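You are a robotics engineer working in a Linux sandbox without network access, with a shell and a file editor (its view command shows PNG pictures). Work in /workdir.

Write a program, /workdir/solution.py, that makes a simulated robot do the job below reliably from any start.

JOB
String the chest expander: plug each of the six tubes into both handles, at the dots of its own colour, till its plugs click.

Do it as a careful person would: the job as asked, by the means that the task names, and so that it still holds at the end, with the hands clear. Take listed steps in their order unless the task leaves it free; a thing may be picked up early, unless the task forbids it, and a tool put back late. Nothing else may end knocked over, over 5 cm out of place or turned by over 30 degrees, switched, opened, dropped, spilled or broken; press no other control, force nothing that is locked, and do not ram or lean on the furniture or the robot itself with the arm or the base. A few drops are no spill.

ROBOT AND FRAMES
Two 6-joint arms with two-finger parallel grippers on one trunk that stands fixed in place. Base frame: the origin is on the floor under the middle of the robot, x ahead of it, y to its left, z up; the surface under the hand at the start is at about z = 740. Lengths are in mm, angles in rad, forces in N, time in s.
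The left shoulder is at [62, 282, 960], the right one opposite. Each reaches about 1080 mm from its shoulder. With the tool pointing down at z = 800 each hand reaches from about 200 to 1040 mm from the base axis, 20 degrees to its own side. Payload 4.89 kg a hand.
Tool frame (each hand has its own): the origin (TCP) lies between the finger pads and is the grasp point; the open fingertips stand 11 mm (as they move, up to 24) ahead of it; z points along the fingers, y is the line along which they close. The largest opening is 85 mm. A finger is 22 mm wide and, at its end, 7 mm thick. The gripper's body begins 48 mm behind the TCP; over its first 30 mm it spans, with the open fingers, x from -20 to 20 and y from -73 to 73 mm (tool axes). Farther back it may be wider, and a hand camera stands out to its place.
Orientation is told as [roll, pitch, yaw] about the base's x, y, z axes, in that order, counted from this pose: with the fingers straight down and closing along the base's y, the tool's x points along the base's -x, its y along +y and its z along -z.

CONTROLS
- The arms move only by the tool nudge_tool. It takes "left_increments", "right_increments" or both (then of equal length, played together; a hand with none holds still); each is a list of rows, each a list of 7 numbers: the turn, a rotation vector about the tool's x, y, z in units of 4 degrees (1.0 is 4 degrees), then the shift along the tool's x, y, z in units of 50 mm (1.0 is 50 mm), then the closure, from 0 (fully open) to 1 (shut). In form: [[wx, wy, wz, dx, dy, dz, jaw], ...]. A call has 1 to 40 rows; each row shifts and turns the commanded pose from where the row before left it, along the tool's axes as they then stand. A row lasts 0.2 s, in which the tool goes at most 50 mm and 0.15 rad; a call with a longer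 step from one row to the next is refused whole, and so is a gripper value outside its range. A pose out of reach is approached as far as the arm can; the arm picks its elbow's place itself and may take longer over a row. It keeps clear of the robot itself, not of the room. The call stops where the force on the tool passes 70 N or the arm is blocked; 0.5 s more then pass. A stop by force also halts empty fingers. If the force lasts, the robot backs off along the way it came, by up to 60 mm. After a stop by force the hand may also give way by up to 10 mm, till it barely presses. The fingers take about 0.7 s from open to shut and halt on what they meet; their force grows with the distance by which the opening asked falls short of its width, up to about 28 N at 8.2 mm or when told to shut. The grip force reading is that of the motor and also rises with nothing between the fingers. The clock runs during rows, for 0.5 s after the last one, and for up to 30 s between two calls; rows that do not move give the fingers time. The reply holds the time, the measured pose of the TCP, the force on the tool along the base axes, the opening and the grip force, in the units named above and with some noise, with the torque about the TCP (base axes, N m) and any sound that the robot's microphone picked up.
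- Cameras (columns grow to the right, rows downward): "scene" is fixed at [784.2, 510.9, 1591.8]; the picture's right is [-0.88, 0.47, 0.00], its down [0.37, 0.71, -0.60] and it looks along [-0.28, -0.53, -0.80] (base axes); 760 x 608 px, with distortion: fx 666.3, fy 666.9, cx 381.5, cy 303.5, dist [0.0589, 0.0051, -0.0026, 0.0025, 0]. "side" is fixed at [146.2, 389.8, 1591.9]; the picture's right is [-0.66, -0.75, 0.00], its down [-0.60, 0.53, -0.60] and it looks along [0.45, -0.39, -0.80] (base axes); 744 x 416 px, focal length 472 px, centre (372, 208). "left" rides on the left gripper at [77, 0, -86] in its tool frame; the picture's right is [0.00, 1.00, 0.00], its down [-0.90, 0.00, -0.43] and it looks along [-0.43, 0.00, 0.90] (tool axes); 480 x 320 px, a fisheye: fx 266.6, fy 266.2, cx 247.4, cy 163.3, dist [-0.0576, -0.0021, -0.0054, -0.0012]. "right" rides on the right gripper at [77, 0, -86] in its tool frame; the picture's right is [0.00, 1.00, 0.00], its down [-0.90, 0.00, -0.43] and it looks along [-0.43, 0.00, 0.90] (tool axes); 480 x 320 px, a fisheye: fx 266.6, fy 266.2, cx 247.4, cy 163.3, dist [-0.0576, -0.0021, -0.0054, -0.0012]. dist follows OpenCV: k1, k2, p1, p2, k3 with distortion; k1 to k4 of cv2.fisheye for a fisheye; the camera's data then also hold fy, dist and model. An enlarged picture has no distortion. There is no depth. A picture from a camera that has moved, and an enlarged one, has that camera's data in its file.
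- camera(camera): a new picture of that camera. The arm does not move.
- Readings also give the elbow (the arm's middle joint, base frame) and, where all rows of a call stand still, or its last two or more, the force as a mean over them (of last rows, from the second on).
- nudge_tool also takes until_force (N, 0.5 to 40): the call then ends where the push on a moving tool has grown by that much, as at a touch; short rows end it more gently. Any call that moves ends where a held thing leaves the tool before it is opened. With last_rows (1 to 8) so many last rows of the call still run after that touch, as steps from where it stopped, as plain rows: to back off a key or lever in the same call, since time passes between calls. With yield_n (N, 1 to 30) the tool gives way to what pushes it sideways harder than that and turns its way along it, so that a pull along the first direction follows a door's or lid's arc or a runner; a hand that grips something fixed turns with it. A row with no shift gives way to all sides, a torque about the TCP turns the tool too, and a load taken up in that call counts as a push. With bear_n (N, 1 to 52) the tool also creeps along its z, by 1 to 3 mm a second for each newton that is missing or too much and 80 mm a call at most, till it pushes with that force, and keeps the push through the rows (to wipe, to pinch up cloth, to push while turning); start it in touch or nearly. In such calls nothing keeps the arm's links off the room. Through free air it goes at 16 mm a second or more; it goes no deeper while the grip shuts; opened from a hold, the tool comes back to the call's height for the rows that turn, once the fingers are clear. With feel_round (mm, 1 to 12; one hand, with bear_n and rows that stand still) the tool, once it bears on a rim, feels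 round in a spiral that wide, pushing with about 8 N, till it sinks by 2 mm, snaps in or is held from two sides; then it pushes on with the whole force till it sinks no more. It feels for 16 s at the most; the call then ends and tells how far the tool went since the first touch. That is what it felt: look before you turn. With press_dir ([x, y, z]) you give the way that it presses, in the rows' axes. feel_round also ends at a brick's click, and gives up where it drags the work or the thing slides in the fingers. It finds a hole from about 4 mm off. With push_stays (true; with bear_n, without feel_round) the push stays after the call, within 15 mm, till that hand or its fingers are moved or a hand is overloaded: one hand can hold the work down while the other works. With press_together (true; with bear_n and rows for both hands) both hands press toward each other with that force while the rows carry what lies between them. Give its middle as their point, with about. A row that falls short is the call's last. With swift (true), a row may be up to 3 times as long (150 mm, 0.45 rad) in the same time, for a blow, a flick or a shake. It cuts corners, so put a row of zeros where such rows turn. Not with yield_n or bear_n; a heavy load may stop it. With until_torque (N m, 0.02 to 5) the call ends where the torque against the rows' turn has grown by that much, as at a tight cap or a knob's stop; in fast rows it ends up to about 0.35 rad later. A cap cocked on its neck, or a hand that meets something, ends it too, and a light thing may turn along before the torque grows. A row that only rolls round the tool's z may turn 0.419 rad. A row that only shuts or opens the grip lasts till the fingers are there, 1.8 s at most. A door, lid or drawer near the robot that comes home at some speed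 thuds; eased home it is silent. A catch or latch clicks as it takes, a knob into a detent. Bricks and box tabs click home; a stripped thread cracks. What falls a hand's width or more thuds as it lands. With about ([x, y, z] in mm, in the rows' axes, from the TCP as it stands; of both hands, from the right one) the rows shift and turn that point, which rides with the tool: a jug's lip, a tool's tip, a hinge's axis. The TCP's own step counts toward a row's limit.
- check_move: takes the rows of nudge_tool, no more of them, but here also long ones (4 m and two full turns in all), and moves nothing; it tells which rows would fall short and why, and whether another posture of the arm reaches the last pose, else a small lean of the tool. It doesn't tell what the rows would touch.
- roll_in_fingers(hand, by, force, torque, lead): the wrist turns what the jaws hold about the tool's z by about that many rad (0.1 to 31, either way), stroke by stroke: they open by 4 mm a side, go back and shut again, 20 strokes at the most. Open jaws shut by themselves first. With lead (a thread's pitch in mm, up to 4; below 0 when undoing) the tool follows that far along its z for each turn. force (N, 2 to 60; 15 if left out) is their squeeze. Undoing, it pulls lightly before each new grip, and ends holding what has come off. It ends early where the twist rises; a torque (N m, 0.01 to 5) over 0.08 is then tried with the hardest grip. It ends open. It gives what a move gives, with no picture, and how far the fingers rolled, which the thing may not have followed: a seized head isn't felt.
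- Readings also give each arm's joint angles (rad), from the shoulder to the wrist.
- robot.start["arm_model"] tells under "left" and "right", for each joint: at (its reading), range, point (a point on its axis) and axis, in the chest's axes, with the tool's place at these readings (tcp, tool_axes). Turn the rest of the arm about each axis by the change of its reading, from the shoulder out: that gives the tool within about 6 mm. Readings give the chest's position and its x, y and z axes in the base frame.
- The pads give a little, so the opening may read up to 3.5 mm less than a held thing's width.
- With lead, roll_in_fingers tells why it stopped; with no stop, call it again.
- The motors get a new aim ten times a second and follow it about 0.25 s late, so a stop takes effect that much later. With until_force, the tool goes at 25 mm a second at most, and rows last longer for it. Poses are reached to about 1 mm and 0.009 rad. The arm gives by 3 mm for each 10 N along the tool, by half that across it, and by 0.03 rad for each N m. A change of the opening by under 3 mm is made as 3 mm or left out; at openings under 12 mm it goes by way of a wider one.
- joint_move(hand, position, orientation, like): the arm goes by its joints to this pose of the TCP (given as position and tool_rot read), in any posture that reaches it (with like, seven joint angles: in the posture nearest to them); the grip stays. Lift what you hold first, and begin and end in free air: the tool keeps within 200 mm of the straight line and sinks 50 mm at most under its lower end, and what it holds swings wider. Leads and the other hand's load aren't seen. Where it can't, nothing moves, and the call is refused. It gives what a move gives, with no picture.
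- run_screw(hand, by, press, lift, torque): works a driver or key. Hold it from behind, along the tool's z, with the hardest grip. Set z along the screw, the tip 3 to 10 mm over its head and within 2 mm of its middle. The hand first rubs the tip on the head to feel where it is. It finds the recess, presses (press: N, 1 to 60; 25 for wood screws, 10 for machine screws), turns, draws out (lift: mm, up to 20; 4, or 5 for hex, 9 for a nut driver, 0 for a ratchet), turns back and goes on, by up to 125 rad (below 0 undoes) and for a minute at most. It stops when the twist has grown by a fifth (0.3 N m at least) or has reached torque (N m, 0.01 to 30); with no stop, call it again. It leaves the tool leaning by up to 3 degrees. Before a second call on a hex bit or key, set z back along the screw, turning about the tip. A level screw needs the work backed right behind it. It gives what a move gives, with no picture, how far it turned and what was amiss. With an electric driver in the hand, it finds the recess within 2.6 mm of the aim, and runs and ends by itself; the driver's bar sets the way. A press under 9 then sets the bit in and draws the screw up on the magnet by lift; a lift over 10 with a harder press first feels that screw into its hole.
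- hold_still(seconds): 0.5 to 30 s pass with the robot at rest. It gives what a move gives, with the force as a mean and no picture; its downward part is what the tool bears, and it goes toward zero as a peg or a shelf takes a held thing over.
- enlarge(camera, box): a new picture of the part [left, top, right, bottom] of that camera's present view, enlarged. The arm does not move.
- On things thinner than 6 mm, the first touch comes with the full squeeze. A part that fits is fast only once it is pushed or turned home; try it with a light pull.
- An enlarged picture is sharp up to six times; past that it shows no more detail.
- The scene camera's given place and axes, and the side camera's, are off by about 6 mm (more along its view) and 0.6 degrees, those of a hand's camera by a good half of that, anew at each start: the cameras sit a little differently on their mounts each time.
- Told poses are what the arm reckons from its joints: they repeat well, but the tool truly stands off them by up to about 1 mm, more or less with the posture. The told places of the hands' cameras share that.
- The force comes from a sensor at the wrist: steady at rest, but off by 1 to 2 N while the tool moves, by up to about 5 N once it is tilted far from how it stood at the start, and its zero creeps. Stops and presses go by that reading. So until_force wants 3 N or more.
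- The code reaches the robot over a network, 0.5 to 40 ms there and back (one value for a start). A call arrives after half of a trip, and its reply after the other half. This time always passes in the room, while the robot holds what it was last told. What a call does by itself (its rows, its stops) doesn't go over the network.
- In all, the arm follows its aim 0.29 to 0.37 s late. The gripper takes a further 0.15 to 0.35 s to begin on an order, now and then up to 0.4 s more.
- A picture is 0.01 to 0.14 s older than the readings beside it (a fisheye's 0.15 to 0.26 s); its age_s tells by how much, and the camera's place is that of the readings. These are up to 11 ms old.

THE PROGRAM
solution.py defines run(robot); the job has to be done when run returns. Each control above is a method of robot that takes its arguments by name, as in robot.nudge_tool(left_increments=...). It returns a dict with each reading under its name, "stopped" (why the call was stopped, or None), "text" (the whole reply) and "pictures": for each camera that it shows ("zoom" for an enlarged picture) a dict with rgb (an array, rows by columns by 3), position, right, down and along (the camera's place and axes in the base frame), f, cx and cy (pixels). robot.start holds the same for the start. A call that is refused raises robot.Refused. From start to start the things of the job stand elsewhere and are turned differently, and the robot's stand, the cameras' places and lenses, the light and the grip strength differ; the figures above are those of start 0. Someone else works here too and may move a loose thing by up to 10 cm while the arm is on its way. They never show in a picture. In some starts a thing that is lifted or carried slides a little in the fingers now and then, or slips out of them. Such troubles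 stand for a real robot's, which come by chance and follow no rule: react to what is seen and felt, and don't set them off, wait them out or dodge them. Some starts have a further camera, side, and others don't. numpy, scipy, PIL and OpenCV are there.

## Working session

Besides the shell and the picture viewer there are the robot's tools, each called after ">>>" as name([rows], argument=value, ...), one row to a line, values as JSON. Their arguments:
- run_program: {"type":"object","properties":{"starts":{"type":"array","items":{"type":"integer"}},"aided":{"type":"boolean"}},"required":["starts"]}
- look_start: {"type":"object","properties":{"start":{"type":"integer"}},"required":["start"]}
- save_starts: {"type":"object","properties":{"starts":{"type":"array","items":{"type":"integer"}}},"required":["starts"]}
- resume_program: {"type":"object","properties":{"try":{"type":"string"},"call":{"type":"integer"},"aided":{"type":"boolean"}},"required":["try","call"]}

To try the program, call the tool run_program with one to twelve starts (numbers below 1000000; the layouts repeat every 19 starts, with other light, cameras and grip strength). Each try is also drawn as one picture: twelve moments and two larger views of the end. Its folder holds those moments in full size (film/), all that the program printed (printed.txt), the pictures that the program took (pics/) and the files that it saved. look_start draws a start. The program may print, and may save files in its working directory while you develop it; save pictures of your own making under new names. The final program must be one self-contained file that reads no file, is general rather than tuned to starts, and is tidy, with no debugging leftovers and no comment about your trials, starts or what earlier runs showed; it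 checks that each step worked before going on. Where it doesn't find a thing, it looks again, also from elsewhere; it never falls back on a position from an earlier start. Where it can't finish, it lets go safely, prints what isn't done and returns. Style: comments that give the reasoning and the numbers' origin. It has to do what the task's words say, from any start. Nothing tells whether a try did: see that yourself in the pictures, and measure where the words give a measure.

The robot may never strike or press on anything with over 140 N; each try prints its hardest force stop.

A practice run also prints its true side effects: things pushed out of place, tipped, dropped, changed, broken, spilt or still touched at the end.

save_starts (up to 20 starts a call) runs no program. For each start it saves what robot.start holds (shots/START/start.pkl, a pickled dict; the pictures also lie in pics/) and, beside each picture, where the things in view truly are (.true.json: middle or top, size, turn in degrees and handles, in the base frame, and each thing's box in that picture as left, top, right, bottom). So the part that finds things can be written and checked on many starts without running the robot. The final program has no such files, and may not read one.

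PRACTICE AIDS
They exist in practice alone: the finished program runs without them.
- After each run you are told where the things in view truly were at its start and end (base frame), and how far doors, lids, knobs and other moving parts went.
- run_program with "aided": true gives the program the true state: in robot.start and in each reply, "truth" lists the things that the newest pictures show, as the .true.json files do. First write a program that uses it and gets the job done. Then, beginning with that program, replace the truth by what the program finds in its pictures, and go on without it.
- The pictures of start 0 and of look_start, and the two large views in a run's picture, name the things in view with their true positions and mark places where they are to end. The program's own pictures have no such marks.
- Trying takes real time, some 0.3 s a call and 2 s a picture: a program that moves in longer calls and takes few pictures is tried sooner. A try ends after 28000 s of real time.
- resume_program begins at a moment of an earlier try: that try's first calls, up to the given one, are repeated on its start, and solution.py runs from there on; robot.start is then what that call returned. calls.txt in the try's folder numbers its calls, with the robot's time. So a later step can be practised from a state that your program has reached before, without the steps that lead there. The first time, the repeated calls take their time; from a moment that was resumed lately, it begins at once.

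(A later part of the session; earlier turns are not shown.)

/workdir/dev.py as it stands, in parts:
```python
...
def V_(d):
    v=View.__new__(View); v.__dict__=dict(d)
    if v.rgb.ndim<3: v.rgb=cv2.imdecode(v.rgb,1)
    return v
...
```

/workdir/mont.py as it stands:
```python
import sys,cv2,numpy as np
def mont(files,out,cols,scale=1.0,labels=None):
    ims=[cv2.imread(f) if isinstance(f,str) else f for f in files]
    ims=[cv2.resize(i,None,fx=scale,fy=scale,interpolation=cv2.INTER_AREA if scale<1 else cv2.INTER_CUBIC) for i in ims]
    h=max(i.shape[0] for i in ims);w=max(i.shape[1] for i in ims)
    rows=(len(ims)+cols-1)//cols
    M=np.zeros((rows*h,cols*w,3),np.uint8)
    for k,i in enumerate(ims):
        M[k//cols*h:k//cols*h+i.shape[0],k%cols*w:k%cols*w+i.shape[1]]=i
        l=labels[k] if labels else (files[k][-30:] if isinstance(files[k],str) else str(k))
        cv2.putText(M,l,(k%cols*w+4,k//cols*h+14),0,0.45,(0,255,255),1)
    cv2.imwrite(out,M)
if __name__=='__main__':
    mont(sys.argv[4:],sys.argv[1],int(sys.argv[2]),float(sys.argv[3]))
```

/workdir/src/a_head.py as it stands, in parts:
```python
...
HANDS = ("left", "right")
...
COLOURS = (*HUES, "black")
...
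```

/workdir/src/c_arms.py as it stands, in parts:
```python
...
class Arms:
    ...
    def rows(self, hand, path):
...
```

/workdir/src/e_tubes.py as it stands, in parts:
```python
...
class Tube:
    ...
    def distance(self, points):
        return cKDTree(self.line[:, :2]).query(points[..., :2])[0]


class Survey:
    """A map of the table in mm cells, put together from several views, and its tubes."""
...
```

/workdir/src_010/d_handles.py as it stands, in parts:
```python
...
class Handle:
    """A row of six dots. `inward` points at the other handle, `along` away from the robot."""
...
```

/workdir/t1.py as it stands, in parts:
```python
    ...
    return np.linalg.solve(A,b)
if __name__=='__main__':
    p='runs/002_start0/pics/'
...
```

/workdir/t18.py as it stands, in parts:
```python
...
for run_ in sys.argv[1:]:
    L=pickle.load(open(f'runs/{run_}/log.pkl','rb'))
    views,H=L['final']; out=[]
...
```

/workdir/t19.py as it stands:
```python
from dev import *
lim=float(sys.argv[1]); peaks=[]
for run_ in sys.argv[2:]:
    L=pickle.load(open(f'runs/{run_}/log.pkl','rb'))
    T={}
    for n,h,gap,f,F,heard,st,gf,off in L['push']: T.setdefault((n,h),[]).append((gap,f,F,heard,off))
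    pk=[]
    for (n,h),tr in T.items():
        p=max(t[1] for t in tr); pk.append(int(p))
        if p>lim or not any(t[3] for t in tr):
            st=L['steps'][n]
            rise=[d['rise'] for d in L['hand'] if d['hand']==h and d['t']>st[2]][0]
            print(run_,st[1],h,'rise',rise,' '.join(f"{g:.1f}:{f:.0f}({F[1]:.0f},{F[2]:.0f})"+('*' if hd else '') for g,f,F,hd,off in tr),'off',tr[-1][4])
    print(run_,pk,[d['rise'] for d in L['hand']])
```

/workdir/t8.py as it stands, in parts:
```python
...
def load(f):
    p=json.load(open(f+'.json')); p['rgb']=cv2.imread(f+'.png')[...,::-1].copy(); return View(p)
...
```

>>> run_program(starts=[10,12,13,14,15,16,17,18,19,24,101,202])

```text
start 10: the program ran to its end; ended at 508 s after 428 calls; force stops 0; side effects: none; picture: runs/013_start10/film.png
truly, at the start (base frame, mm): yellow tube middle [536.0, 26.0, 747.0]; yellow plug middle [609.0, 186.0, 747.0], turned 158.0 degrees; yellow plug middle [460.0, -133.0, 747.0], turned -25.0 degrees; red tube middle [503.0, -19.0, 745.0]; red plug middle [511.0, 158.0, 747.0], turned 175.0 degrees; red plug middle [506.0, -195.0, 747.0], turned 3.0 degrees; green tube middle [719.0, 47.0, 745.0]; green plug middle [699.0, 222.0, 747.0], turned 3.0 degrees; green plug middle [757.0, -125.0, 747.0], turned -163.0 degrees; blue tube middle [540.0, -46.0, 749.0]; blue plug middle [508.0, 127.0, 757.0], turned 16.0 degrees; blue plug middle [554.0, -221.0, 747.0], turned -180.0 degrees; purple tube middle [689.0, -44.0, 745.0]; purple plug middle [658.0, 130.0, 747.0], turned 10.0 degrees; purple plug middle [725.0, -217.0, 747.0], turned -164.0 degrees; black tube middle [591.0, -96.0, 745.0]
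truly, at the end (base frame, mm): yellow tube middle [739.0, -70.0, 758.0]; yellow plug middle [739.0, 104.0, 770.0], turned 170.0 degrees; yellow plug middle [740.0, -244.0, 770.0], turned 1.0 degrees; red tube middle [772.0, -70.0, 757.0]; red plug middle [768.0, 104.0, 770.0], turned 16.0 degrees; red plug middle [769.0, -243.0, 770.0], turned 135.0 degrees; green tube middle [799.0, -70.0, 756.0]; green plug middle [798.0, 104.0, 770.0], turned 72.0 degrees; green plug middle [798.0, -244.0, 770.0], turned 129.0 degrees; blue tube middle [828.0, -70.0, 756.0]; blue plug middle [827.0, 103.0, 770.0], turned 159.0 degrees; blue plug middle [827.0, -244.0, 770.0], turned 9.0 degrees; purple tube middle [856.0, -70.0, 757.0]; purple plug middle [856.0, 104.0, 770.0], turned 2.0 degrees; purple plug middle [856.0, -244.0, 770.0], turned 179.0 degrees; black tube middle [882.0, -71.0, 757.0]
s:bla s:pur p:blu s:blu p:yel t:gre s:gre s:red s:yel | peak 22 grip 36 t 508 All six tubes are strung.

start 12: the program ran to its end; ended at 530 s after 428 calls; force stops 0; side effects: none; picture: runs/013_start12/film.png
truly, at the start (base frame, mm): yellow tube middle [725.0, -3.0, 745.0]; yellow plug middle [682.0, 168.0, 747.0], turned -164.0 degrees; yellow plug middle [767.0, -175.0, 747.0], turned 13.0 degrees; red tube middle [543.0, -15.0, 745.0]; red plug middle [544.0, 161.0, 747.0], turned 179.0 degrees; red plug middle [543.0, -192.0, 747.0], turned 0.0 degrees; green tube middle [723.0, -71.0, 745.0]; green plug middle [685.0, 101.0, 747.0], turned 12.0 degrees; green plug middle [758.0, -244.0, 747.0], turned -169.0 degrees; blue tube middle [581.0, -86.0, 745.0]; blue plug middle [575.0, 91.0, 747.0], turned -1.0 degrees; blue plug middle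 [601.0, -261.0, 747.0], turned -172.0 degrees; purple tube middle [699.0, -149.0, 748.0]; purple plug middle [739.0, 22.0, 747.0], turned -167.0 degrees; purple plug middle [665.0, -322.0, 747.0], turned -10.0 degrees; black tube middle [690.0, -207.0, 748.0]
truly, at the end (base frame, mm): yellow tube middle [788.0, -119.0, 756.0]; yellow plug middle [790.0, 54.0, 770.0], turned 176.0 degrees; yellow plug middle [790.0, -293.0, 770.0], turned 26.0 degrees; red tube middle [821.0, -119.0, 757.0]; red plug middle [819.0, 55.0, 770.0], turned 174.0 degrees; red plug middle [819.0, -294.0, 770.0], turned 44.0 degrees; green tube middle [846.0, -120.0, 758.0]; green plug middle [848.0, 54.0, 770.0], turned 49.0 degrees; green plug middle [848.0, -294.0, 770.0], turned -179.0 degrees; blue tube middle [876.0, -119.0, 756.0]; blue plug middle [877.0, 54.0, 770.0], turned 23.0 degrees; blue plug middle [877.0, -293.0, 770.0], turned 166.0 degrees; purple tube middle [904.0, -119.0, 756.0]; purple plug middle [906.0, 54.0, 770.0], turned 177.0 degrees; purple plug middle [906.0, -293.0, 770.0], turned 2.0 degrees; black tube middle [927.0, -120.0, 757.0]
s:blu s:red p:bla s:bla p:pur s:pur t:gre s:gre s:yel | peak 20 grip 36 t 530 All six tubes are strung.

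start 13: the program ran to its end; ended at 481 s after 426 calls; force stops 0; side effects: none; picture: runs/013_start13/film.png
truly, at the start (base frame, mm): yellow tube middle [740.0, 87.0, 747.0]; yellow plug middle [705.0, 259.0, 747.0], turned -162.0 degrees; yellow plug middle [748.0, -89.0, 747.0], turned -22.0 degrees; red tube middle [505.0, 15.0, 745.0]; red plug middle [514.0, 192.0, 747.0], turned 177.0 degrees; red plug middle [496.0, -161.0, 747.0], turned -3.0 degrees; green tube middle [758.0, -15.0, 745.0]; green plug middle [683.0, 144.0, 747.0], turned 29.0 degrees; green plug middle [813.0, -183.0, 747.0], turned -166.0 degrees; blue tube middle [599.0, -10.0, 745.0]; blue plug middle [594.0, 166.0, 747.0], turned -177.0 degrees; blue plug middle [605.0, -187.0, 747.0], turned 1.0 degrees; purple tube middle [729.0, -25.0, 749.0]; purple plug middle [748.0, 150.0, 747.0], turned -178.0 degrees; purple plug middle [711.0, -200.0, 747.0], turned -7.0 degrees; black tube middle [642.0, -85.0, 745.0]
truly, at the end (base frame, mm): yellow tube middle [784.0, -70.0, 760.0]; yellow plug middle [790.0, 104.0, 770.0], turned -180.0 degrees; yellow plug middle [789.0, -244.0, 770.0], turned 0.0 degrees; red tube middle [822.0, -70.0, 756.0]; red plug middle [819.0, 103.0, 770.0], turned 172.0 degrees; red plug middle [819.0, -244.0, 770.0], turned 29.0 degrees; green tube middle [841.0, -70.0, 760.0]; green plug middle [848.0, 104.0, 770.0], turned 156.0 degrees; green plug middle [848.0, -244.0, 770.0], turned 28.0 degrees; blue tube middle [883.0, -70.0, 758.0]; blue plug middle [876.0, 104.0, 770.0], turned 115.0 degrees; blue plug middle [877.0, -244.0, 770.0], turned 72.0 degrees; purple tube middle [906.0, -70.0, 757.0]; purple plug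 middle [906.0, 104.0, 770.0], turned 180.0 degrees; purple plug middle [905.0, -244.0, 770.0], turned 0.0 degrees; black tube middle [933.0, -70.0, 758.0]
s:bla s:blu t:pur p:pur s:pur p:yel s:gre s:red s:yel | peak 22 grip 30 t 480 All six tubes are strung.

start 14: the program ran to its end; ended at 495 s after 411 calls; force stops 0; side effects: none; picture: runs/013_start14/film.png
truly, at the start (base frame, mm): yellow tube middle [688.0, 6.0, 746.0]; yellow plug middle [657.0, 180.0, 747.0], turned -172.0 degrees; yellow plug middle [741.0, -161.0, 747.0], turned 22.0 degrees; red tube middle [486.0, -61.0, 745.0]; red plug middle [490.0, 116.0, 747.0], turned 179.0 degrees; red plug middle [481.0, -237.0, 747.0], turned -2.0 degrees; green tube middle [657.0, -108.0, 751.0]; green plug middle [576.0, 48.0, 747.0], turned 22.0 degrees; green plug middle [752.0, -255.0, 748.0], turned -134.0 degrees; blue tube middle [565.0, -78.0, 745.0]; blue plug middle [562.0, 99.0, 747.0], turned -1.0 degrees; blue plug middle [567.0, -255.0, 747.0], turned -180.0 degrees; purple tube middle [754.0, -152.0, 752.0]; purple plug middle [876.0, -31.0, 747.0], turned -74.0 degrees; purple plug middle [680.0, -307.0, 747.0], turned 166.0 degrees; black tube middle [680.0, -180.0, 748.0]
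truly, at the end (base frame, mm): yellow tube middle [737.0, -120.0, 756.0]; yellow plug middle [739.0, 53.0, 770.0], turned 44.0 degrees; yellow plug middle [740.0, -294.0, 770.0], turned 166.0 degrees; red tube middle [772.0, -120.0, 757.0]; red plug middle [768.0, 54.0, 770.0], turned 169.0 degrees; red plug middle [769.0, -294.0, 770.0], turned -1.0 degrees; green tube middle [790.0, -119.0, 761.0]; green plug middle [798.0, 54.0, 770.0], turned 4.0 degrees; green plug middle [798.0, -293.0, 770.0], turned 180.0 degrees; blue tube middle [826.0, -120.0, 758.0]; blue plug middle [827.0, 55.0, 770.0], turned 152.0 degrees; blue plug middle [827.0, -294.0, 770.0], turned 25.0 degrees; purple tube middle [852.0, -120.0, 758.0]; purple plug middle [856.0, 54.0, 770.0], turned -178.0 degrees; purple plug middle [856.0, -294.0, 770.0], turned -1.0 degrees; black tube middle [891.0, -119.0, 760.0]
p:gre p:pur s:bla s:pur s:blu s:gre s:yel s:red | peak 30 grip 26 t 495 All six tubes are strung.

start 15: the program ran to its end; ended at 635 s after 544 calls; force stops 0; side effects: none; picture: runs/013_start15/film.png
truly, at the start (base frame, mm): yellow tube middle [655.0, -23.0, 745.0]; yellow plug middle [655.0, 153.0, 747.0], turned -176.0 degrees; yellow plug middle [655.0, -200.0, 747.0], turned -2.0 degrees; red tube middle [534.0, -69.0, 749.0]; red plug middle [500.0, 104.0, 747.0], turned 8.0 degrees; red plug middle [583.0, -238.0, 747.0], turned -146.0 degrees; green tube middle [733.0, 55.0, 752.0]; green plug middle [688.0, 225.0, 747.0], turned 16.0 degrees; green plug middle [776.0, -115.0, 749.0], turned -122.0 degrees; blue tube middle [559.0, -43.0, 745.0]; blue plug middle [588.0, 130.0, 747.0], turned -5.0 degrees; blue plug middle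 [513.0, -213.0, 747.0], turned 164.0 degrees; purple tube middle [757.0, -32.0, 745.0]; purple plug middle [743.0, 144.0, 747.0], turned -178.0 degrees; purple plug middle [770.0, -208.0, 747.0], turned 2.0 degrees; black tube middle [732.0, -134.0, 748.0]
truly, at the end (base frame, mm): yellow tube middle [788.0, -70.0, 756.0]; yellow plug middle [790.0, 103.0, 770.0], turned 121.0 degrees; yellow plug middle [790.0, -244.0, 770.0], turned 21.0 degrees; red tube middle [820.0, -70.0, 757.0]; red plug middle [819.0, 104.0, 770.0], turned 147.0 degrees; red plug middle [819.0, -244.0, 770.0], turned 48.0 degrees; green tube middle [844.0, -70.0, 757.0]; green plug middle [848.0, 104.0, 770.0], turned 149.0 degrees; green plug middle [848.0, -243.0, 770.0], turned 70.0 degrees; blue tube middle [877.0, -70.0, 757.0]; blue plug middle [876.0, 104.0, 770.0], turned 133.0 degrees; blue plug middle [877.0, -244.0, 770.0], turned 36.0 degrees; purple tube middle [905.0, -70.0, 758.0]; purple plug middle [906.0, 104.0, 770.0], turned -6.0 degrees; purple plug middle [906.0, -244.0, 770.0], turned 148.0 degrees; black tube middle [938.0, -70.0, 758.0]
p:red s:blu t:gre s:red t:bla p:bla s:bla p:pur s:pur [rise r -3.0] [back l 0.7] [pop] [back r -8.4] s:greFAIL(427) s:gre s:yel | peak 39 grip 41 t 635 All six tubes are strung.

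start 16: the program ran to its end; ended at 494 s after 428 calls; force stops 0; side effects: none; picture: runs/013_start16/film.png
truly, at the start (base frame, mm): yellow tube middle [599.0, -78.0, 748.0]; yellow plug middle [652.0, 90.0, 747.0], turned -15.0 degrees; yellow plug middle [536.0, -242.0, 747.0], turned 180.0 degrees; red tube middle [499.0, -254.0, 745.0]; red plug middle [484.0, -78.0, 747.0], turned -175.0 degrees; red plug middle [513.0, -429.0, 747.0], turned 5.0 degrees; green tube middle [631.0, -77.0, 748.0]; green plug middle [548.0, 79.0, 747.0], turned -137.0 degrees; green plug middle [699.0, -239.0, 747.0], turned 19.0 degrees; blue tube middle [470.0, -70.0, 745.0]; blue plug middle [508.0, 102.0, 747.0], turned 168.0 degrees; blue plug middle [435.0, -243.0, 747.0], turned 170.0 degrees; purple tube middle [531.0, -130.0, 748.0]; purple plug middle [452.0, 28.0, 747.0], turned -118.0 degrees; purple plug middle [592.0, -295.0, 747.0], turned 15.0 degrees; black tube middle [603.0, -279.0, 745.0]
truly, at the end (base frame, mm): yellow tube middle [688.0, -170.0, 756.0]; yellow plug middle [689.0, 3.0, 770.0], turned 140.0 degrees; yellow plug middle [689.0, -343.0, 770.0], turned 17.0 degrees; red tube middle [721.0, -169.0, 758.0]; red plug middle [719.0, 5.0, 770.0], turned 170.0 degrees; red plug middle [719.0, -343.0, 770.0], turned 8.0 degrees; green tube middle [747.0, -170.0, 757.0]; green plug middle [748.0, 5.0, 770.0], turned 177.0 degrees; green plug middle [748.0, -344.0, 770.0], turned 2.0 degrees; blue tube middle [776.0, -169.0, 757.0]; blue plug middle [777.0, 5.0, 770.0], turned 35.0 degrees; blue plug middle [777.0, -343.0, 770.0], turned 170.0 degrees; purple tube middle [806.0, -170.0, 756.0]; purple plug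 middle [806.0, 4.0, 770.0], turned 133.0 degrees; purple plug middle [806.0, -343.0, 770.0], turned 59.0 degrees; black tube middle [833.0, -170.0, 756.0]
s:gre p:bla s:bla p:yel s:yel p:pur s:pur s:blu s:red | peak 28 grip 42 t 494 All six tubes are strung.

start 17: the program ran to its end; ended at 470 s after 407 calls; force stops 0; side effects: none; picture: runs/013_start17/film.png
truly, at the start (base frame, mm): yellow tube middle [815.0, 84.0, 745.0]; yellow plug middle [699.0, 213.0, 747.0], turned 33.0 degrees; yellow plug middle [962.0, -9.0, 747.0], turned -113.0 degrees; red tube middle [512.0, 6.0, 745.0]; red plug middle [485.0, 181.0, 747.0], turned -171.0 degrees; red plug middle [538.0, -169.0, 747.0], turned 9.0 degrees; green tube middle [725.0, -18.0, 745.0]; green plug middle [700.0, 157.0, 747.0], turned 10.0 degrees; green plug middle [748.0, -193.0, 747.0], turned -172.0 degrees; blue tube middle [553.0, -51.0, 745.0]; blue plug middle [552.0, 125.0, 747.0], turned -179.0 degrees; blue plug middle [554.0, -228.0, 747.0], turned -1.0 degrees; purple tube middle [686.0, -132.0, 745.0]; purple plug middle [693.0, 45.0, 747.0], turned -178.0 degrees; purple plug middle [680.0, -308.0, 747.0], turned -4.0 degrees; black tube middle [627.0, -97.0, 745.0]
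truly, at the end (base frame, mm): yellow tube middle [788.0, -71.0, 758.0]; yellow plug middle [789.0, 103.0, 770.0], turned -3.0 degrees; yellow plug middle [789.0, -244.0, 770.0], turned -179.0 degrees; red tube middle [822.0, -70.0, 756.0]; red plug middle [818.0, 104.0, 770.0], turned 167.0 degrees; red plug middle [818.0, -243.0, 770.0], turned 4.0 degrees; green tube middle [843.0, -70.0, 760.0]; green plug middle [848.0, 104.0, 770.0], turned 25.0 degrees; green plug middle [848.0, -244.0, 770.0], turned 162.0 degrees; blue tube middle [882.0, -70.0, 758.0]; blue plug middle [877.0, 104.0, 770.0], turned 108.0 degrees; blue plug middle [876.0, -244.0, 770.0], turned 104.0 degrees; purple tube middle [905.0, -70.0, 756.0]; purple plug middle [905.0, 104.0, 770.0], turned 13.0 degrees; purple plug middle [905.0, -244.0, 770.0], turned 59.0 degrees; black tube middle [933.0, -70.0, 757.0]
p:gre t:yel s:bla s:blu s:gre [rise r -3.5] s:yel s:pur [back l 11.7] s:red | peak 26 grip 31 t 470 All six tubes are strung.

start 18: the program ran to its end; ended at 569 s after 507 calls; force stops 3, the hardest at 92 N; side effects: none; picture: runs/013_start18/film.png
truly, at the start (base frame, mm): yellow tube middle [512.0, -26.0, 748.0]; yellow plug middle [549.0, 145.0, 747.0], turned -8.0 degrees; yellow plug middle [450.0, -191.0, 747.0], turned 173.0 degrees; red tube middle [497.0, -167.0, 745.0]; red plug middle [486.0, 9.0, 747.0], turned 2.0 degrees; red plug middle [502.0, -344.0, 747.0], turned -2.0 degrees; green tube middle [689.0, -13.0, 748.0]; green plug middle [604.0, 141.0, 747.0], turned 26.0 degrees; green plug middle [787.0, -159.0, 747.0], turned -127.0 degrees; blue tube middle [616.0, -21.0, 748.0]; blue plug middle [700.0, 134.0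, 747.0], turned 169.0 degrees; blue plug middle [546.0, -183.0, 747.0], turned -21.0 degrees; purple tube middle [708.0, -178.0, 745.0]; purple plug middle [728.0, -2.0, 747.0], turned 175.0 degrees; purple plug middle [696.0, -354.0, 747.0], turned -2.0 degrees; black tube middle [592.0, -133.0, 748.0]
truly, at the end (base frame, mm): yellow tube middle [748.0, -120.0, 761.0]; yellow plug middle [739.0, 54.0, 770.0], turned 178.0 degrees; yellow plug middle [739.0, -294.0, 770.0], turned 2.0 degrees; red tube middle [773.0, -120.0, 759.0]; red plug middle [769.0, 54.0, 770.0], turned 170.0 degrees; red plug middle [768.0, -294.0, 770.0], turned -10.0 degrees; green tube middle [790.0, -120.0, 765.0]; green plug middle [798.0, 54.0, 770.0], turned 1.0 degrees; green plug middle [798.0, -294.0, 770.0], turned 179.0 degrees; blue tube middle [834.0, -119.0, 759.0]; blue plug middle [827.0, 54.0, 770.0], turned 171.0 degrees; blue plug middle [826.0, -293.0, 770.0], turned 30.0 degrees; purple tube middle [858.0, -120.0, 756.0]; purple plug middle [855.0, 54.0, 770.0], turned 173.0 degrees; purple plug middle [856.0, -293.0, 770.0], turned -3.0 degrees; black tube middle [891.0, -119.0, 758.0]
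s:bla p:blu s:gre s:blu p:pur s:pur [back l -0.4] [pop] [back r 2.7] [stop 426.2 stopped in row 6 (right hand] [stop 427.6 stopped in row 5 (right hand] [stop 429.0 stopped in row 5 (right hand] [pop] s:yelFAIL(342) s:yel s:red | peak 46 grip 30 t 569 All six tubes are strung.

start 19: the program ran to its end; ended at 480 s after 406 calls; force stops 0; side effects: none; picture: runs/013_start19/film.png
truly, at the start (base frame, mm): yellow tube middle [605.0, 48.0, 745.0]; yellow plug middle [575.0, 222.0, 747.0], turned -171.0 degrees; yellow plug middle [632.0, -126.0, 747.0], turned 7.0 degrees; red tube middle [480.0, 2.0, 745.0]; red plug middle [457.0, 177.0, 747.0], turned -172.0 degrees; red plug middle [504.0, -173.0, 747.0], turned 8.0 degrees; green tube middle [713.0, -49.0, 749.0]; green plug middle [692.0, 125.0, 747.0], turned -177.0 degrees; green plug middle [766.0, -216.0, 747.0], turned 13.0 degrees; blue tube middle [560.0, -48.0, 745.0]; blue plug middle [559.0, 129.0, 747.0], turned 0.0 degrees; blue plug middle [559.0, -225.0, 747.0], turned -180.0 degrees; purple tube middle [690.0, -157.0, 745.0]; purple plug middle [744.0, 11.0, 747.0], turned 166.0 degrees; purple plug middle [638.0, -326.0, 747.0], turned -14.0 degrees; black tube middle [639.0, -1.0, 754.0]
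truly, at the end (base frame, mm): yellow tube middle [739.0, -70.0, 757.0]; yellow plug middle [739.0, 104.0, 770.0], turned 173.0 degrees; yellow plug middle [739.0, -244.0, 770.0], turned 7.0 degrees; red tube middle [771.0, -70.0, 756.0]; red plug middle [769.0, 104.0, 770.0], turned 161.0 degrees; red plug middle [768.0, -244.0, 770.0], turned 10.0 degrees; green tube middle [790.0, -70.0, 760.0]; green plug middle [797.0, 104.0, 770.0], turned 8.0 degrees; green plug middle [798.0, -244.0, 770.0], turned 178.0 degrees; blue tube middle [833.0, -70.0, 758.0]; blue plug middle [826.0, 104.0, 770.0], turned 3.0 degrees; blue plug middle [826.0, -243.0, 770.0], turned 178.0 degrees; purple tube middle [856.0, -70.0, 756.0]; purple plug middle [855.0, 104.0, 770.0], turned 175.0 degrees; purple plug middle [855.0, -244.0, 770.0], turned 6.0 degrees; black tube middle [883.0, -70.0, 758.0]
s:blu p:bla s:bla p:gre s:pur s:gre s:red s:yel | peak 21 grip 27 t 480 All six tubes are strung.

start 24: the program ran to its end; ended at 421 s after 385 calls; force stops 0; side effects: none; picture: runs/013_start24/film.png
truly, at the start (base frame, mm): yellow tube middle [622.0, -74.0, 745.0]; yellow plug middle [624.0, 103.0, 747.0], turned -174.0 degrees; yellow plug middle [620.0, -251.0, 747.0], turned -2.0 degrees; red tube middle [460.0, -38.0, 745.0]; red plug middle [506.0, 132.0, 747.0], turned 165.0 degrees; red plug middle [415.0, -209.0, 747.0], turned -15.0 degrees; green tube middle [724.0, -2.0, 745.0]; green plug middle [699.0, 173.0, 747.0], turned -35.0 degrees; green plug middle [749.0, -176.0, 747.0], turned 8.0 degrees; blue tube middle [553.0, -111.0, 745.0]; blue plug middle [552.0, 66.0, 747.0], turned -179.0 degrees; blue plug middle [554.0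, -287.0, 747.0], turned -1.0 degrees; purple tube middle [712.0, -173.0, 748.0]; purple plug middle [767.0, -6.0, 747.0], turned -178.0 degrees; purple plug middle [668.0, -344.0, 747.0], turned -11.0 degrees; black tube middle [592.0, -142.0, 745.0]
truly, at the end (base frame, mm): yellow tube middle [736.0, -120.0, 756.0]; yellow plug middle [740.0, 53.0, 770.0], turned 154.0 degrees; yellow plug middle [739.0, -293.0, 770.0], turned 75.0 degrees; red tube middle [772.0, -120.0, 756.0]; red plug middle [769.0, 53.0, 770.0], turned 170.0 degrees; red plug middle [768.0, -293.0, 770.0], turned 14.0 degrees; green tube middle [791.0, -120.0, 760.0]; green plug middle [798.0, 54.0, 770.0], turned 120.0 degrees; green plug middle [798.0, -294.0, 770.0], turned 105.0 degrees; blue tube middle [833.0, -120.0, 758.0]; blue plug middle [827.0, 54.0, 770.0], turned 147.0 degrees; blue plug middle [827.0, -294.0, 770.0], turned 33.0 degrees; purple tube middle [856.0, -120.0, 758.0]; purple plug middle [856.0, 54.0, 770.0], turned -179.0 degrees; purple plug middle [856.0, -294.0, 770.0], turned 2.0 degrees; black tube middle [883.0, -120.0, 758.0]
s:bla [rise l -2.75] s:pur s:blu t:gre s:gre s:red s:yel | peak 39 grip 45 t 421 All six tubes are strung.

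start 101: the program ran to its end; ended at 510 s after 430 calls; force stops 0; side effects: none; picture: runs/013_start101/film.png
truly, at the start (base frame, mm): yellow tube middle [657.0, 55.0, 745.0]; yellow plug middle [660.0, 231.0, 747.0], turned -174.0 degrees; yellow plug middle [655.0, -122.0, 747.0], turned -3.0 degrees; red tube middle [570.0, -120.0, 745.0]; red plug middle [567.0, 57.0, 747.0], turned -179.0 degrees; red plug middle [575.0, -296.0, 747.0], turned 1.0 degrees; green tube middle [747.0, -24.0, 748.0]; green plug middle [734.0, 152.0, 747.0], turned 1.0 degrees; green plug middle [762.0, -200.0, 747.0], turned -174.0 degrees; blue tube middle [536.0, 39.0, 745.0]; blue plug middle [523.0, 215.0, 747.0], turned -175.0 degrees; blue plug middle [550.0, -137.0, 747.0], turned 4.0 degrees; purple tube middle [718.0, -89.0, 748.0]; purple plug middle [706.0, 86.0, 747.0], turned 179.0 degrees; purple plug middle [752.0, -262.0, 747.0], turned -6.0 degrees; black tube middle [735.0, -181.0, 745.0]
truly, at the end (base frame, mm): yellow tube middle [789.0, -70.0, 757.0]; yellow plug middle [790.0, 104.0, 770.0], turned -147.0 degrees; yellow plug middle [789.0, -244.0, 770.0], turned -7.0 degrees; red tube middle [823.0, -70.0, 757.0]; red plug middle [819.0, 104.0, 770.0], turned 66.0 degrees; red plug middle [819.0, -244.0, 770.0], turned 122.0 degrees; green tube middle [849.0, -70.0, 758.0]; green plug middle [848.0, 104.0, 770.0], turned 10.0 degrees; green plug middle [848.0, -244.0, 770.0], turned 175.0 degrees; blue tube middle [875.0, -70.0, 758.0]; blue plug middle [876.0, 104.0, 770.0], turned 153.0 degrees; blue plug middle [876.0, -244.0, 770.0], turned 71.0 degrees; purple tube middle [905.0, -70.0, 757.0]; purple plug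 middle [906.0, 104.0, 770.0], turned -5.0 degrees; purple plug middle [905.0, -244.0, 770.0], turned -163.0 degrees; black tube middle [933.0, -70.0, 758.0]
p:gre s:blu s:gre t:pur p:pur s:bla s:pur s:red s:yel | peak 22 grip 42 t 510 All six tubes are strung.

start 202: the program ran to its end; ended at 490 s after 429 calls; force stops 0; side effects: none; picture: runs/013_start202/film.png
truly, at the start (base frame, mm): yellow tube middle [725.0, -4.0, 745.0]; yellow plug middle [683.0, 168.0, 747.0], turned -165.0 degrees; yellow plug middle [767.0, -175.0, 747.0], turned 13.0 degrees; red tube middle [543.0, -15.0, 745.0]; red plug middle [544.0, 161.0, 747.0], turned 178.0 degrees; red plug middle [543.0, -192.0, 747.0], turned 0.0 degrees; green tube middle [722.0, -72.0, 745.0]; green plug middle [685.0, 101.0, 747.0], turned 12.0 degrees; green plug middle [758.0, -245.0, 747.0], turned -169.0 degrees; blue tube middle [581.0, -86.0, 745.0]; blue plug middle [575.0, 90.0, 747.0], turned -1.0 degrees; blue plug middle [601.0, -261.0, 747.0], turned -172.0 degrees; purple tube middle [699.0, -150.0, 748.0]; purple plug middle [739.0, 22.0, 747.0], turned -167.0 degrees; purple plug middle [664.0, -323.0, 747.0], turned -10.0 degrees; black tube middle [690.0, -207.0, 748.0]
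truly, at the end (base frame, mm): yellow tube middle [790.0, -120.0, 757.0]; yellow plug middle [789.0, 54.0, 770.0], turned 128.0 degrees; yellow plug middle [790.0, -294.0, 770.0], turned -43.0 degrees; red tube middle [820.0, -119.0, 756.0]; red plug middle [818.0, 54.0, 770.0], turned 117.0 degrees; red plug middle [819.0, -293.0, 770.0], turned 51.0 degrees; green tube middle [845.0, -120.0, 758.0]; green plug middle [848.0, 54.0, 770.0], turned 19.0 degrees; green plug middle [848.0, -294.0, 770.0], turned 67.0 degrees; blue tube middle [877.0, -120.0, 757.0]; blue plug middle [877.0, 54.0, 770.0], turned 25.0 degrees; blue plug middle [877.0, -294.0, 770.0], turned 152.0 degrees; purple tube middle [903.0, -120.0, 757.0]; purple plug middle [906.0, 54.0, 770.0], turned 179.0 degrees; purple plug middle [906.0, -293.0, 770.0], turned 1.0 degrees; black tube middle [927.0, -120.0, 758.0]
s:blu s:red p:bla s:bla p:pur s:pur t:gre s:gre s:yel | peak 20 grip 36 t 490 All six tubes are strung.
```

```bash
cd /workdir && sed -i "s/print(run_,pk,\[d\['rise'\] for d in L\['hand'\]\])/pass/" t19.py && python t19.py 25 013_start{14,15,16,17,18,24}; grep -n " 4[012][0-9]\.[0-9] s" runs/013_start18/calls.txt | head -40 | awk '{printf "%s@%s ", $1,$2}'
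```

```text
013_start14 black left rise -1.5 15.6:0(0,0) 13.5:0(-0,1) 11.4:3(-0,-1) 10.5:4(-1,-0) 10.0:6(-0,-1) 6.4:5(-1,-1) 5.8:5(-1,-1) 5.2:9(-2,-0) 4.7:11(-2,-0) 4.2:13(-1,-0) 3.8:16(-3,-0) 3.3:18(-2,-1) 2.7:20(-1,-1) 2.7:24(-3,0) 2.6:26(-2,0) 2.4:30(-4,1) -1.7:24(-1,1)* -1.5:6(2,-2) off [ 0.   -1.   -1.16]
013_start15 green right rise -3.0 14.5:0(-0,1) 13.1:1(-1,1) 11.1:3(-0,-2) 10.6:6(1,-2) 9.2:6(0,-2) 8.5:10(1,-2) 8.4:13(0,-2) 8.3:15(2,-1) 8.2:18(2,-1) 7.2:21(2,-1) 7.2:24(2,-0) 7.1:28(2,-0) 7.1:31(1,-1) 6.9:34(1,-0) 6.8:35(3,-0) 6.3:39(1,-0) 4.7:39(-0,-1) 3.3:39(-0,-0) 1.5:39(1,-1) -3.5:28(2,1) -4.0:6(-5,-0) -8.5:3(1,4) -8.4:1(-0,1) off [ 0.    0.54 -2.14]
013_start16 green left rise -1.0 14.6:1(1,-0) 12.8:2(2,-1) 11.9:4(3,-3) 10.1:5(3,-2) 7.9:4(2,-2) 6.5:4(1,-1) 5.4:6(1,-1) 4.9:8(1,-1) 4.4:10(1,-1) 3.6:13(-1,-1) 3.3:17(-1,-0) 3.3:20(-1,0) 3.3:24(-3,0) 3.1:28(-2,0) -1.3:21(-2,1)* -1.2:1(1,0) off [ 0.    0.18 -1.54]
013_start17 yellow right rise -3.5 14.8:0(-0,0) 12.4:1(-0,-0) 11.6:2(-0,-1) 10.0:4(-0,-1) 8.0:5(-1,-2) 6.7:5(-1,-2) 5.4:6(-1,-1) 4.9:8(1,1) 4.4:11(-1,-1) 4.2:12(0,1) 3.4:14(-2,-1) 3.0:17(0,1) 3.0:20(2,2) 2.9:26(2,0) -1.0:17(-0,0)* -1.3:5(-2,1) off [ 0.    0.05 -2.42]
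013_start18 yellow right rise -1.75 14.9:0(0,0) 13.4:-0(-0,0) 11.3:2(1,-0) 10.4:4(1,-2) 8.8:5(-1,-2) 7.7:7(-1,-3) 6.1:8(-0,-2) 5.4:9(1,0) 4.9:13(2,1) 4.9:16(3,1) 4.9:19(1,0) 5.0:22(2,0) 4.9:28(1,0) 4.8:30(1,0) 4.1:34(3,1) 3.0:33(3,1) -2.2:24(-0,0) -2.4:28(1,-0) -6.0:22(1,1) -5.9:3(-0,2)* 7.6:3(-1,0) 7.1:6(-0,0) 6.6:8(-1,0) 5.9:11(0,-0) 5.2:13(-0,-0) 3.9:13(-0,0) 3.2:16(-0,0) 2.6:18(-0,0) 2.1:21(1,0) 1.7:24(-0,0) 1.4:26(-0,0) 1.1:29(1,0) 0.6:32(1,0) -0.2:35(2,0) -0.6:38(1,-0) -1.1:40(1,0) -1.5:42(1,0) -1.3:46(-0,-0) 3.0:19(-3,0) off [ 0.    0.78 -1.83]
013_start24 purple left rise -2.75 15.0:1(0,-0) 13.3:1(0,0) 11.5:1(0,0) 10.1:4(1,-0) 8.8:5(1,-1) 7.5:6(0,-1) 7.3:10(-2,-1) 6.1:10(0,-1) 4.8:11(-0,-1) 4.8:14(-1,-1) 4.8:18(-3,-1) 4.7:23(-5,-0) 4.7:25(-4,-0) 4.6:29(-2,-0) 4.5:32(-4,0) 4.4:34(-3,0) 4.2:39(-3,1) -2.0:24(5,1)* -2.4:7(7,-0) off [ 0.   -0.75 -1.85]
355:355@400.1 356:356@402.4 357:357@404.0 358:358@404.8 359:359@405.6 360:360@406.5 361:361@407.3 362:362@408.1 363:363@408.9 364:364@409.7 365:365@410.6 366:366@411.4 367:367@412.2 368:368@413.1 369:369@413.9 370:370@414.8 371:371@415.6 372:372@416.4 373:373@417.2 374:374@418.1 375:375@418.9 376:376@421.1 377:377@423.1 378:378@424.3 379:379@426.2 380:380@427.6 381:381@429.0 
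```

```bash
cd /workdir && cat >> dev.py <<'EOF'
def H_(H):
    out={}
    for h,d in H.items():
        x=Handle.__new__(Handle); x.__dict__=dict(d); out[h]=x
    return out
def survey_of(L,k):
    views,centre,along,H=L['surveys'][k]
    return Survey([V_(d) for d in views],centre,along,H_(H))
EOF
cat > t21.py <<'EOF'
from dev import *
from multiprocessing import Pool
def one(run_):
    L=pickle.load(open(f'runs/{run_}/log.pkl','rb')); rows=[]; strung=set()
    T={}
    for n,h,gap,f,F,heard,st,gf,off in L['push']: T.setdefault((n,h),[]).append(f)
    for n,st in enumerate(L['steps']):
        if st[0]!='string': continue
        S=survey_of(L,st[6]); tube=S.tubes[st[1]]
        d=np.min([t.distance(tube.line) for c,t in S.tubes.items() if c!=st[1] and c not in strung] or [np.full(len(tube.line),99)],0)
        for h in HANDS:
            if (n,h) not in T: continue
            rise=[x['rise'] for x in L['hand'] if x['hand']==h and x['t']>st[2]][0]
            run=tube.run if h=='left' else tube.run[-1]-tube.run
            x=run[d<6].min() if (d<6).any() else 999
            rows.append((x,rise,max(T[n,h]),int(run_.split('start')[1]),COLOURS.index(st[1]),h=='left'))
        if st[3]: strung.add(st[1])
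    return rows
if __name__=='__main__':
    R=np.array(sum(Pool(4).map(one,sys.argv[1:]),[])); R=R[np.argsort(R[:,0])]
    print(R[R[:,0]<220][:,:3].T)
    F=R[R[:,0]>=220]; print(len(F),F[:,1].mean(),F[:,1].std(),np.percentile(F[:,2],[50,90,99,100])); print(F[(np.abs(F[:,1])>1.3)|(F[:,2]>24)])
EOF
nproc; time python t21.py $(cd runs; ls -d 011_* 013_*)
```

```text
2
[[102.09 106.06 108.23 109.75 109.76 112.16 115.93 119.74 124.04 133.7  136.28 138.28 142.1  145.74 188.39]
 [ -2.75  -2.5   -1.75   0.    -1.5   -3.     1.    -1.75  -0.5    0.    -1.     0.     0.25  -1.    -0.5 ]
 [ 38.6   37.69  46.1   28.71  30.    39.2   22.4   34.31  20.7   21.3   14.41  16.    13.    27.61  13.1 ]]
229 0.11899563318777293 0.7507488808363293 [15.1  20.96 23.55 25.69]
[[999.     1.75  20.1    2.     4.     0.  ]
 [999.     2.    17.     5.     3.     0.  ]
 [999.     3.25  17.2    7.     4.     0.  ]
 [999.    -1.5   23.61   7.     0.     1.  ]
 [999.     1.5   18.4    6.     5.     1.  ]
 [999.     1.5   19.9   12.     5.     0.  ]
 [999.     1.5   17.81  12.     0.     1.  ]
 [999.    -3.5   25.69  17.     0.     0.  ]
 [999.     1.75  23.4   18.     3.     1.  ]
 [999.     1.5   14.9   18.     4.     1.  ]
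 [999.    -1.5   12.5   18.     0.     0.  ]
 [999.     1.75  12.9   24.     5.     0.  ]]
real	1m8.566s
user	2m10.668s
sys	0m5.023s
```

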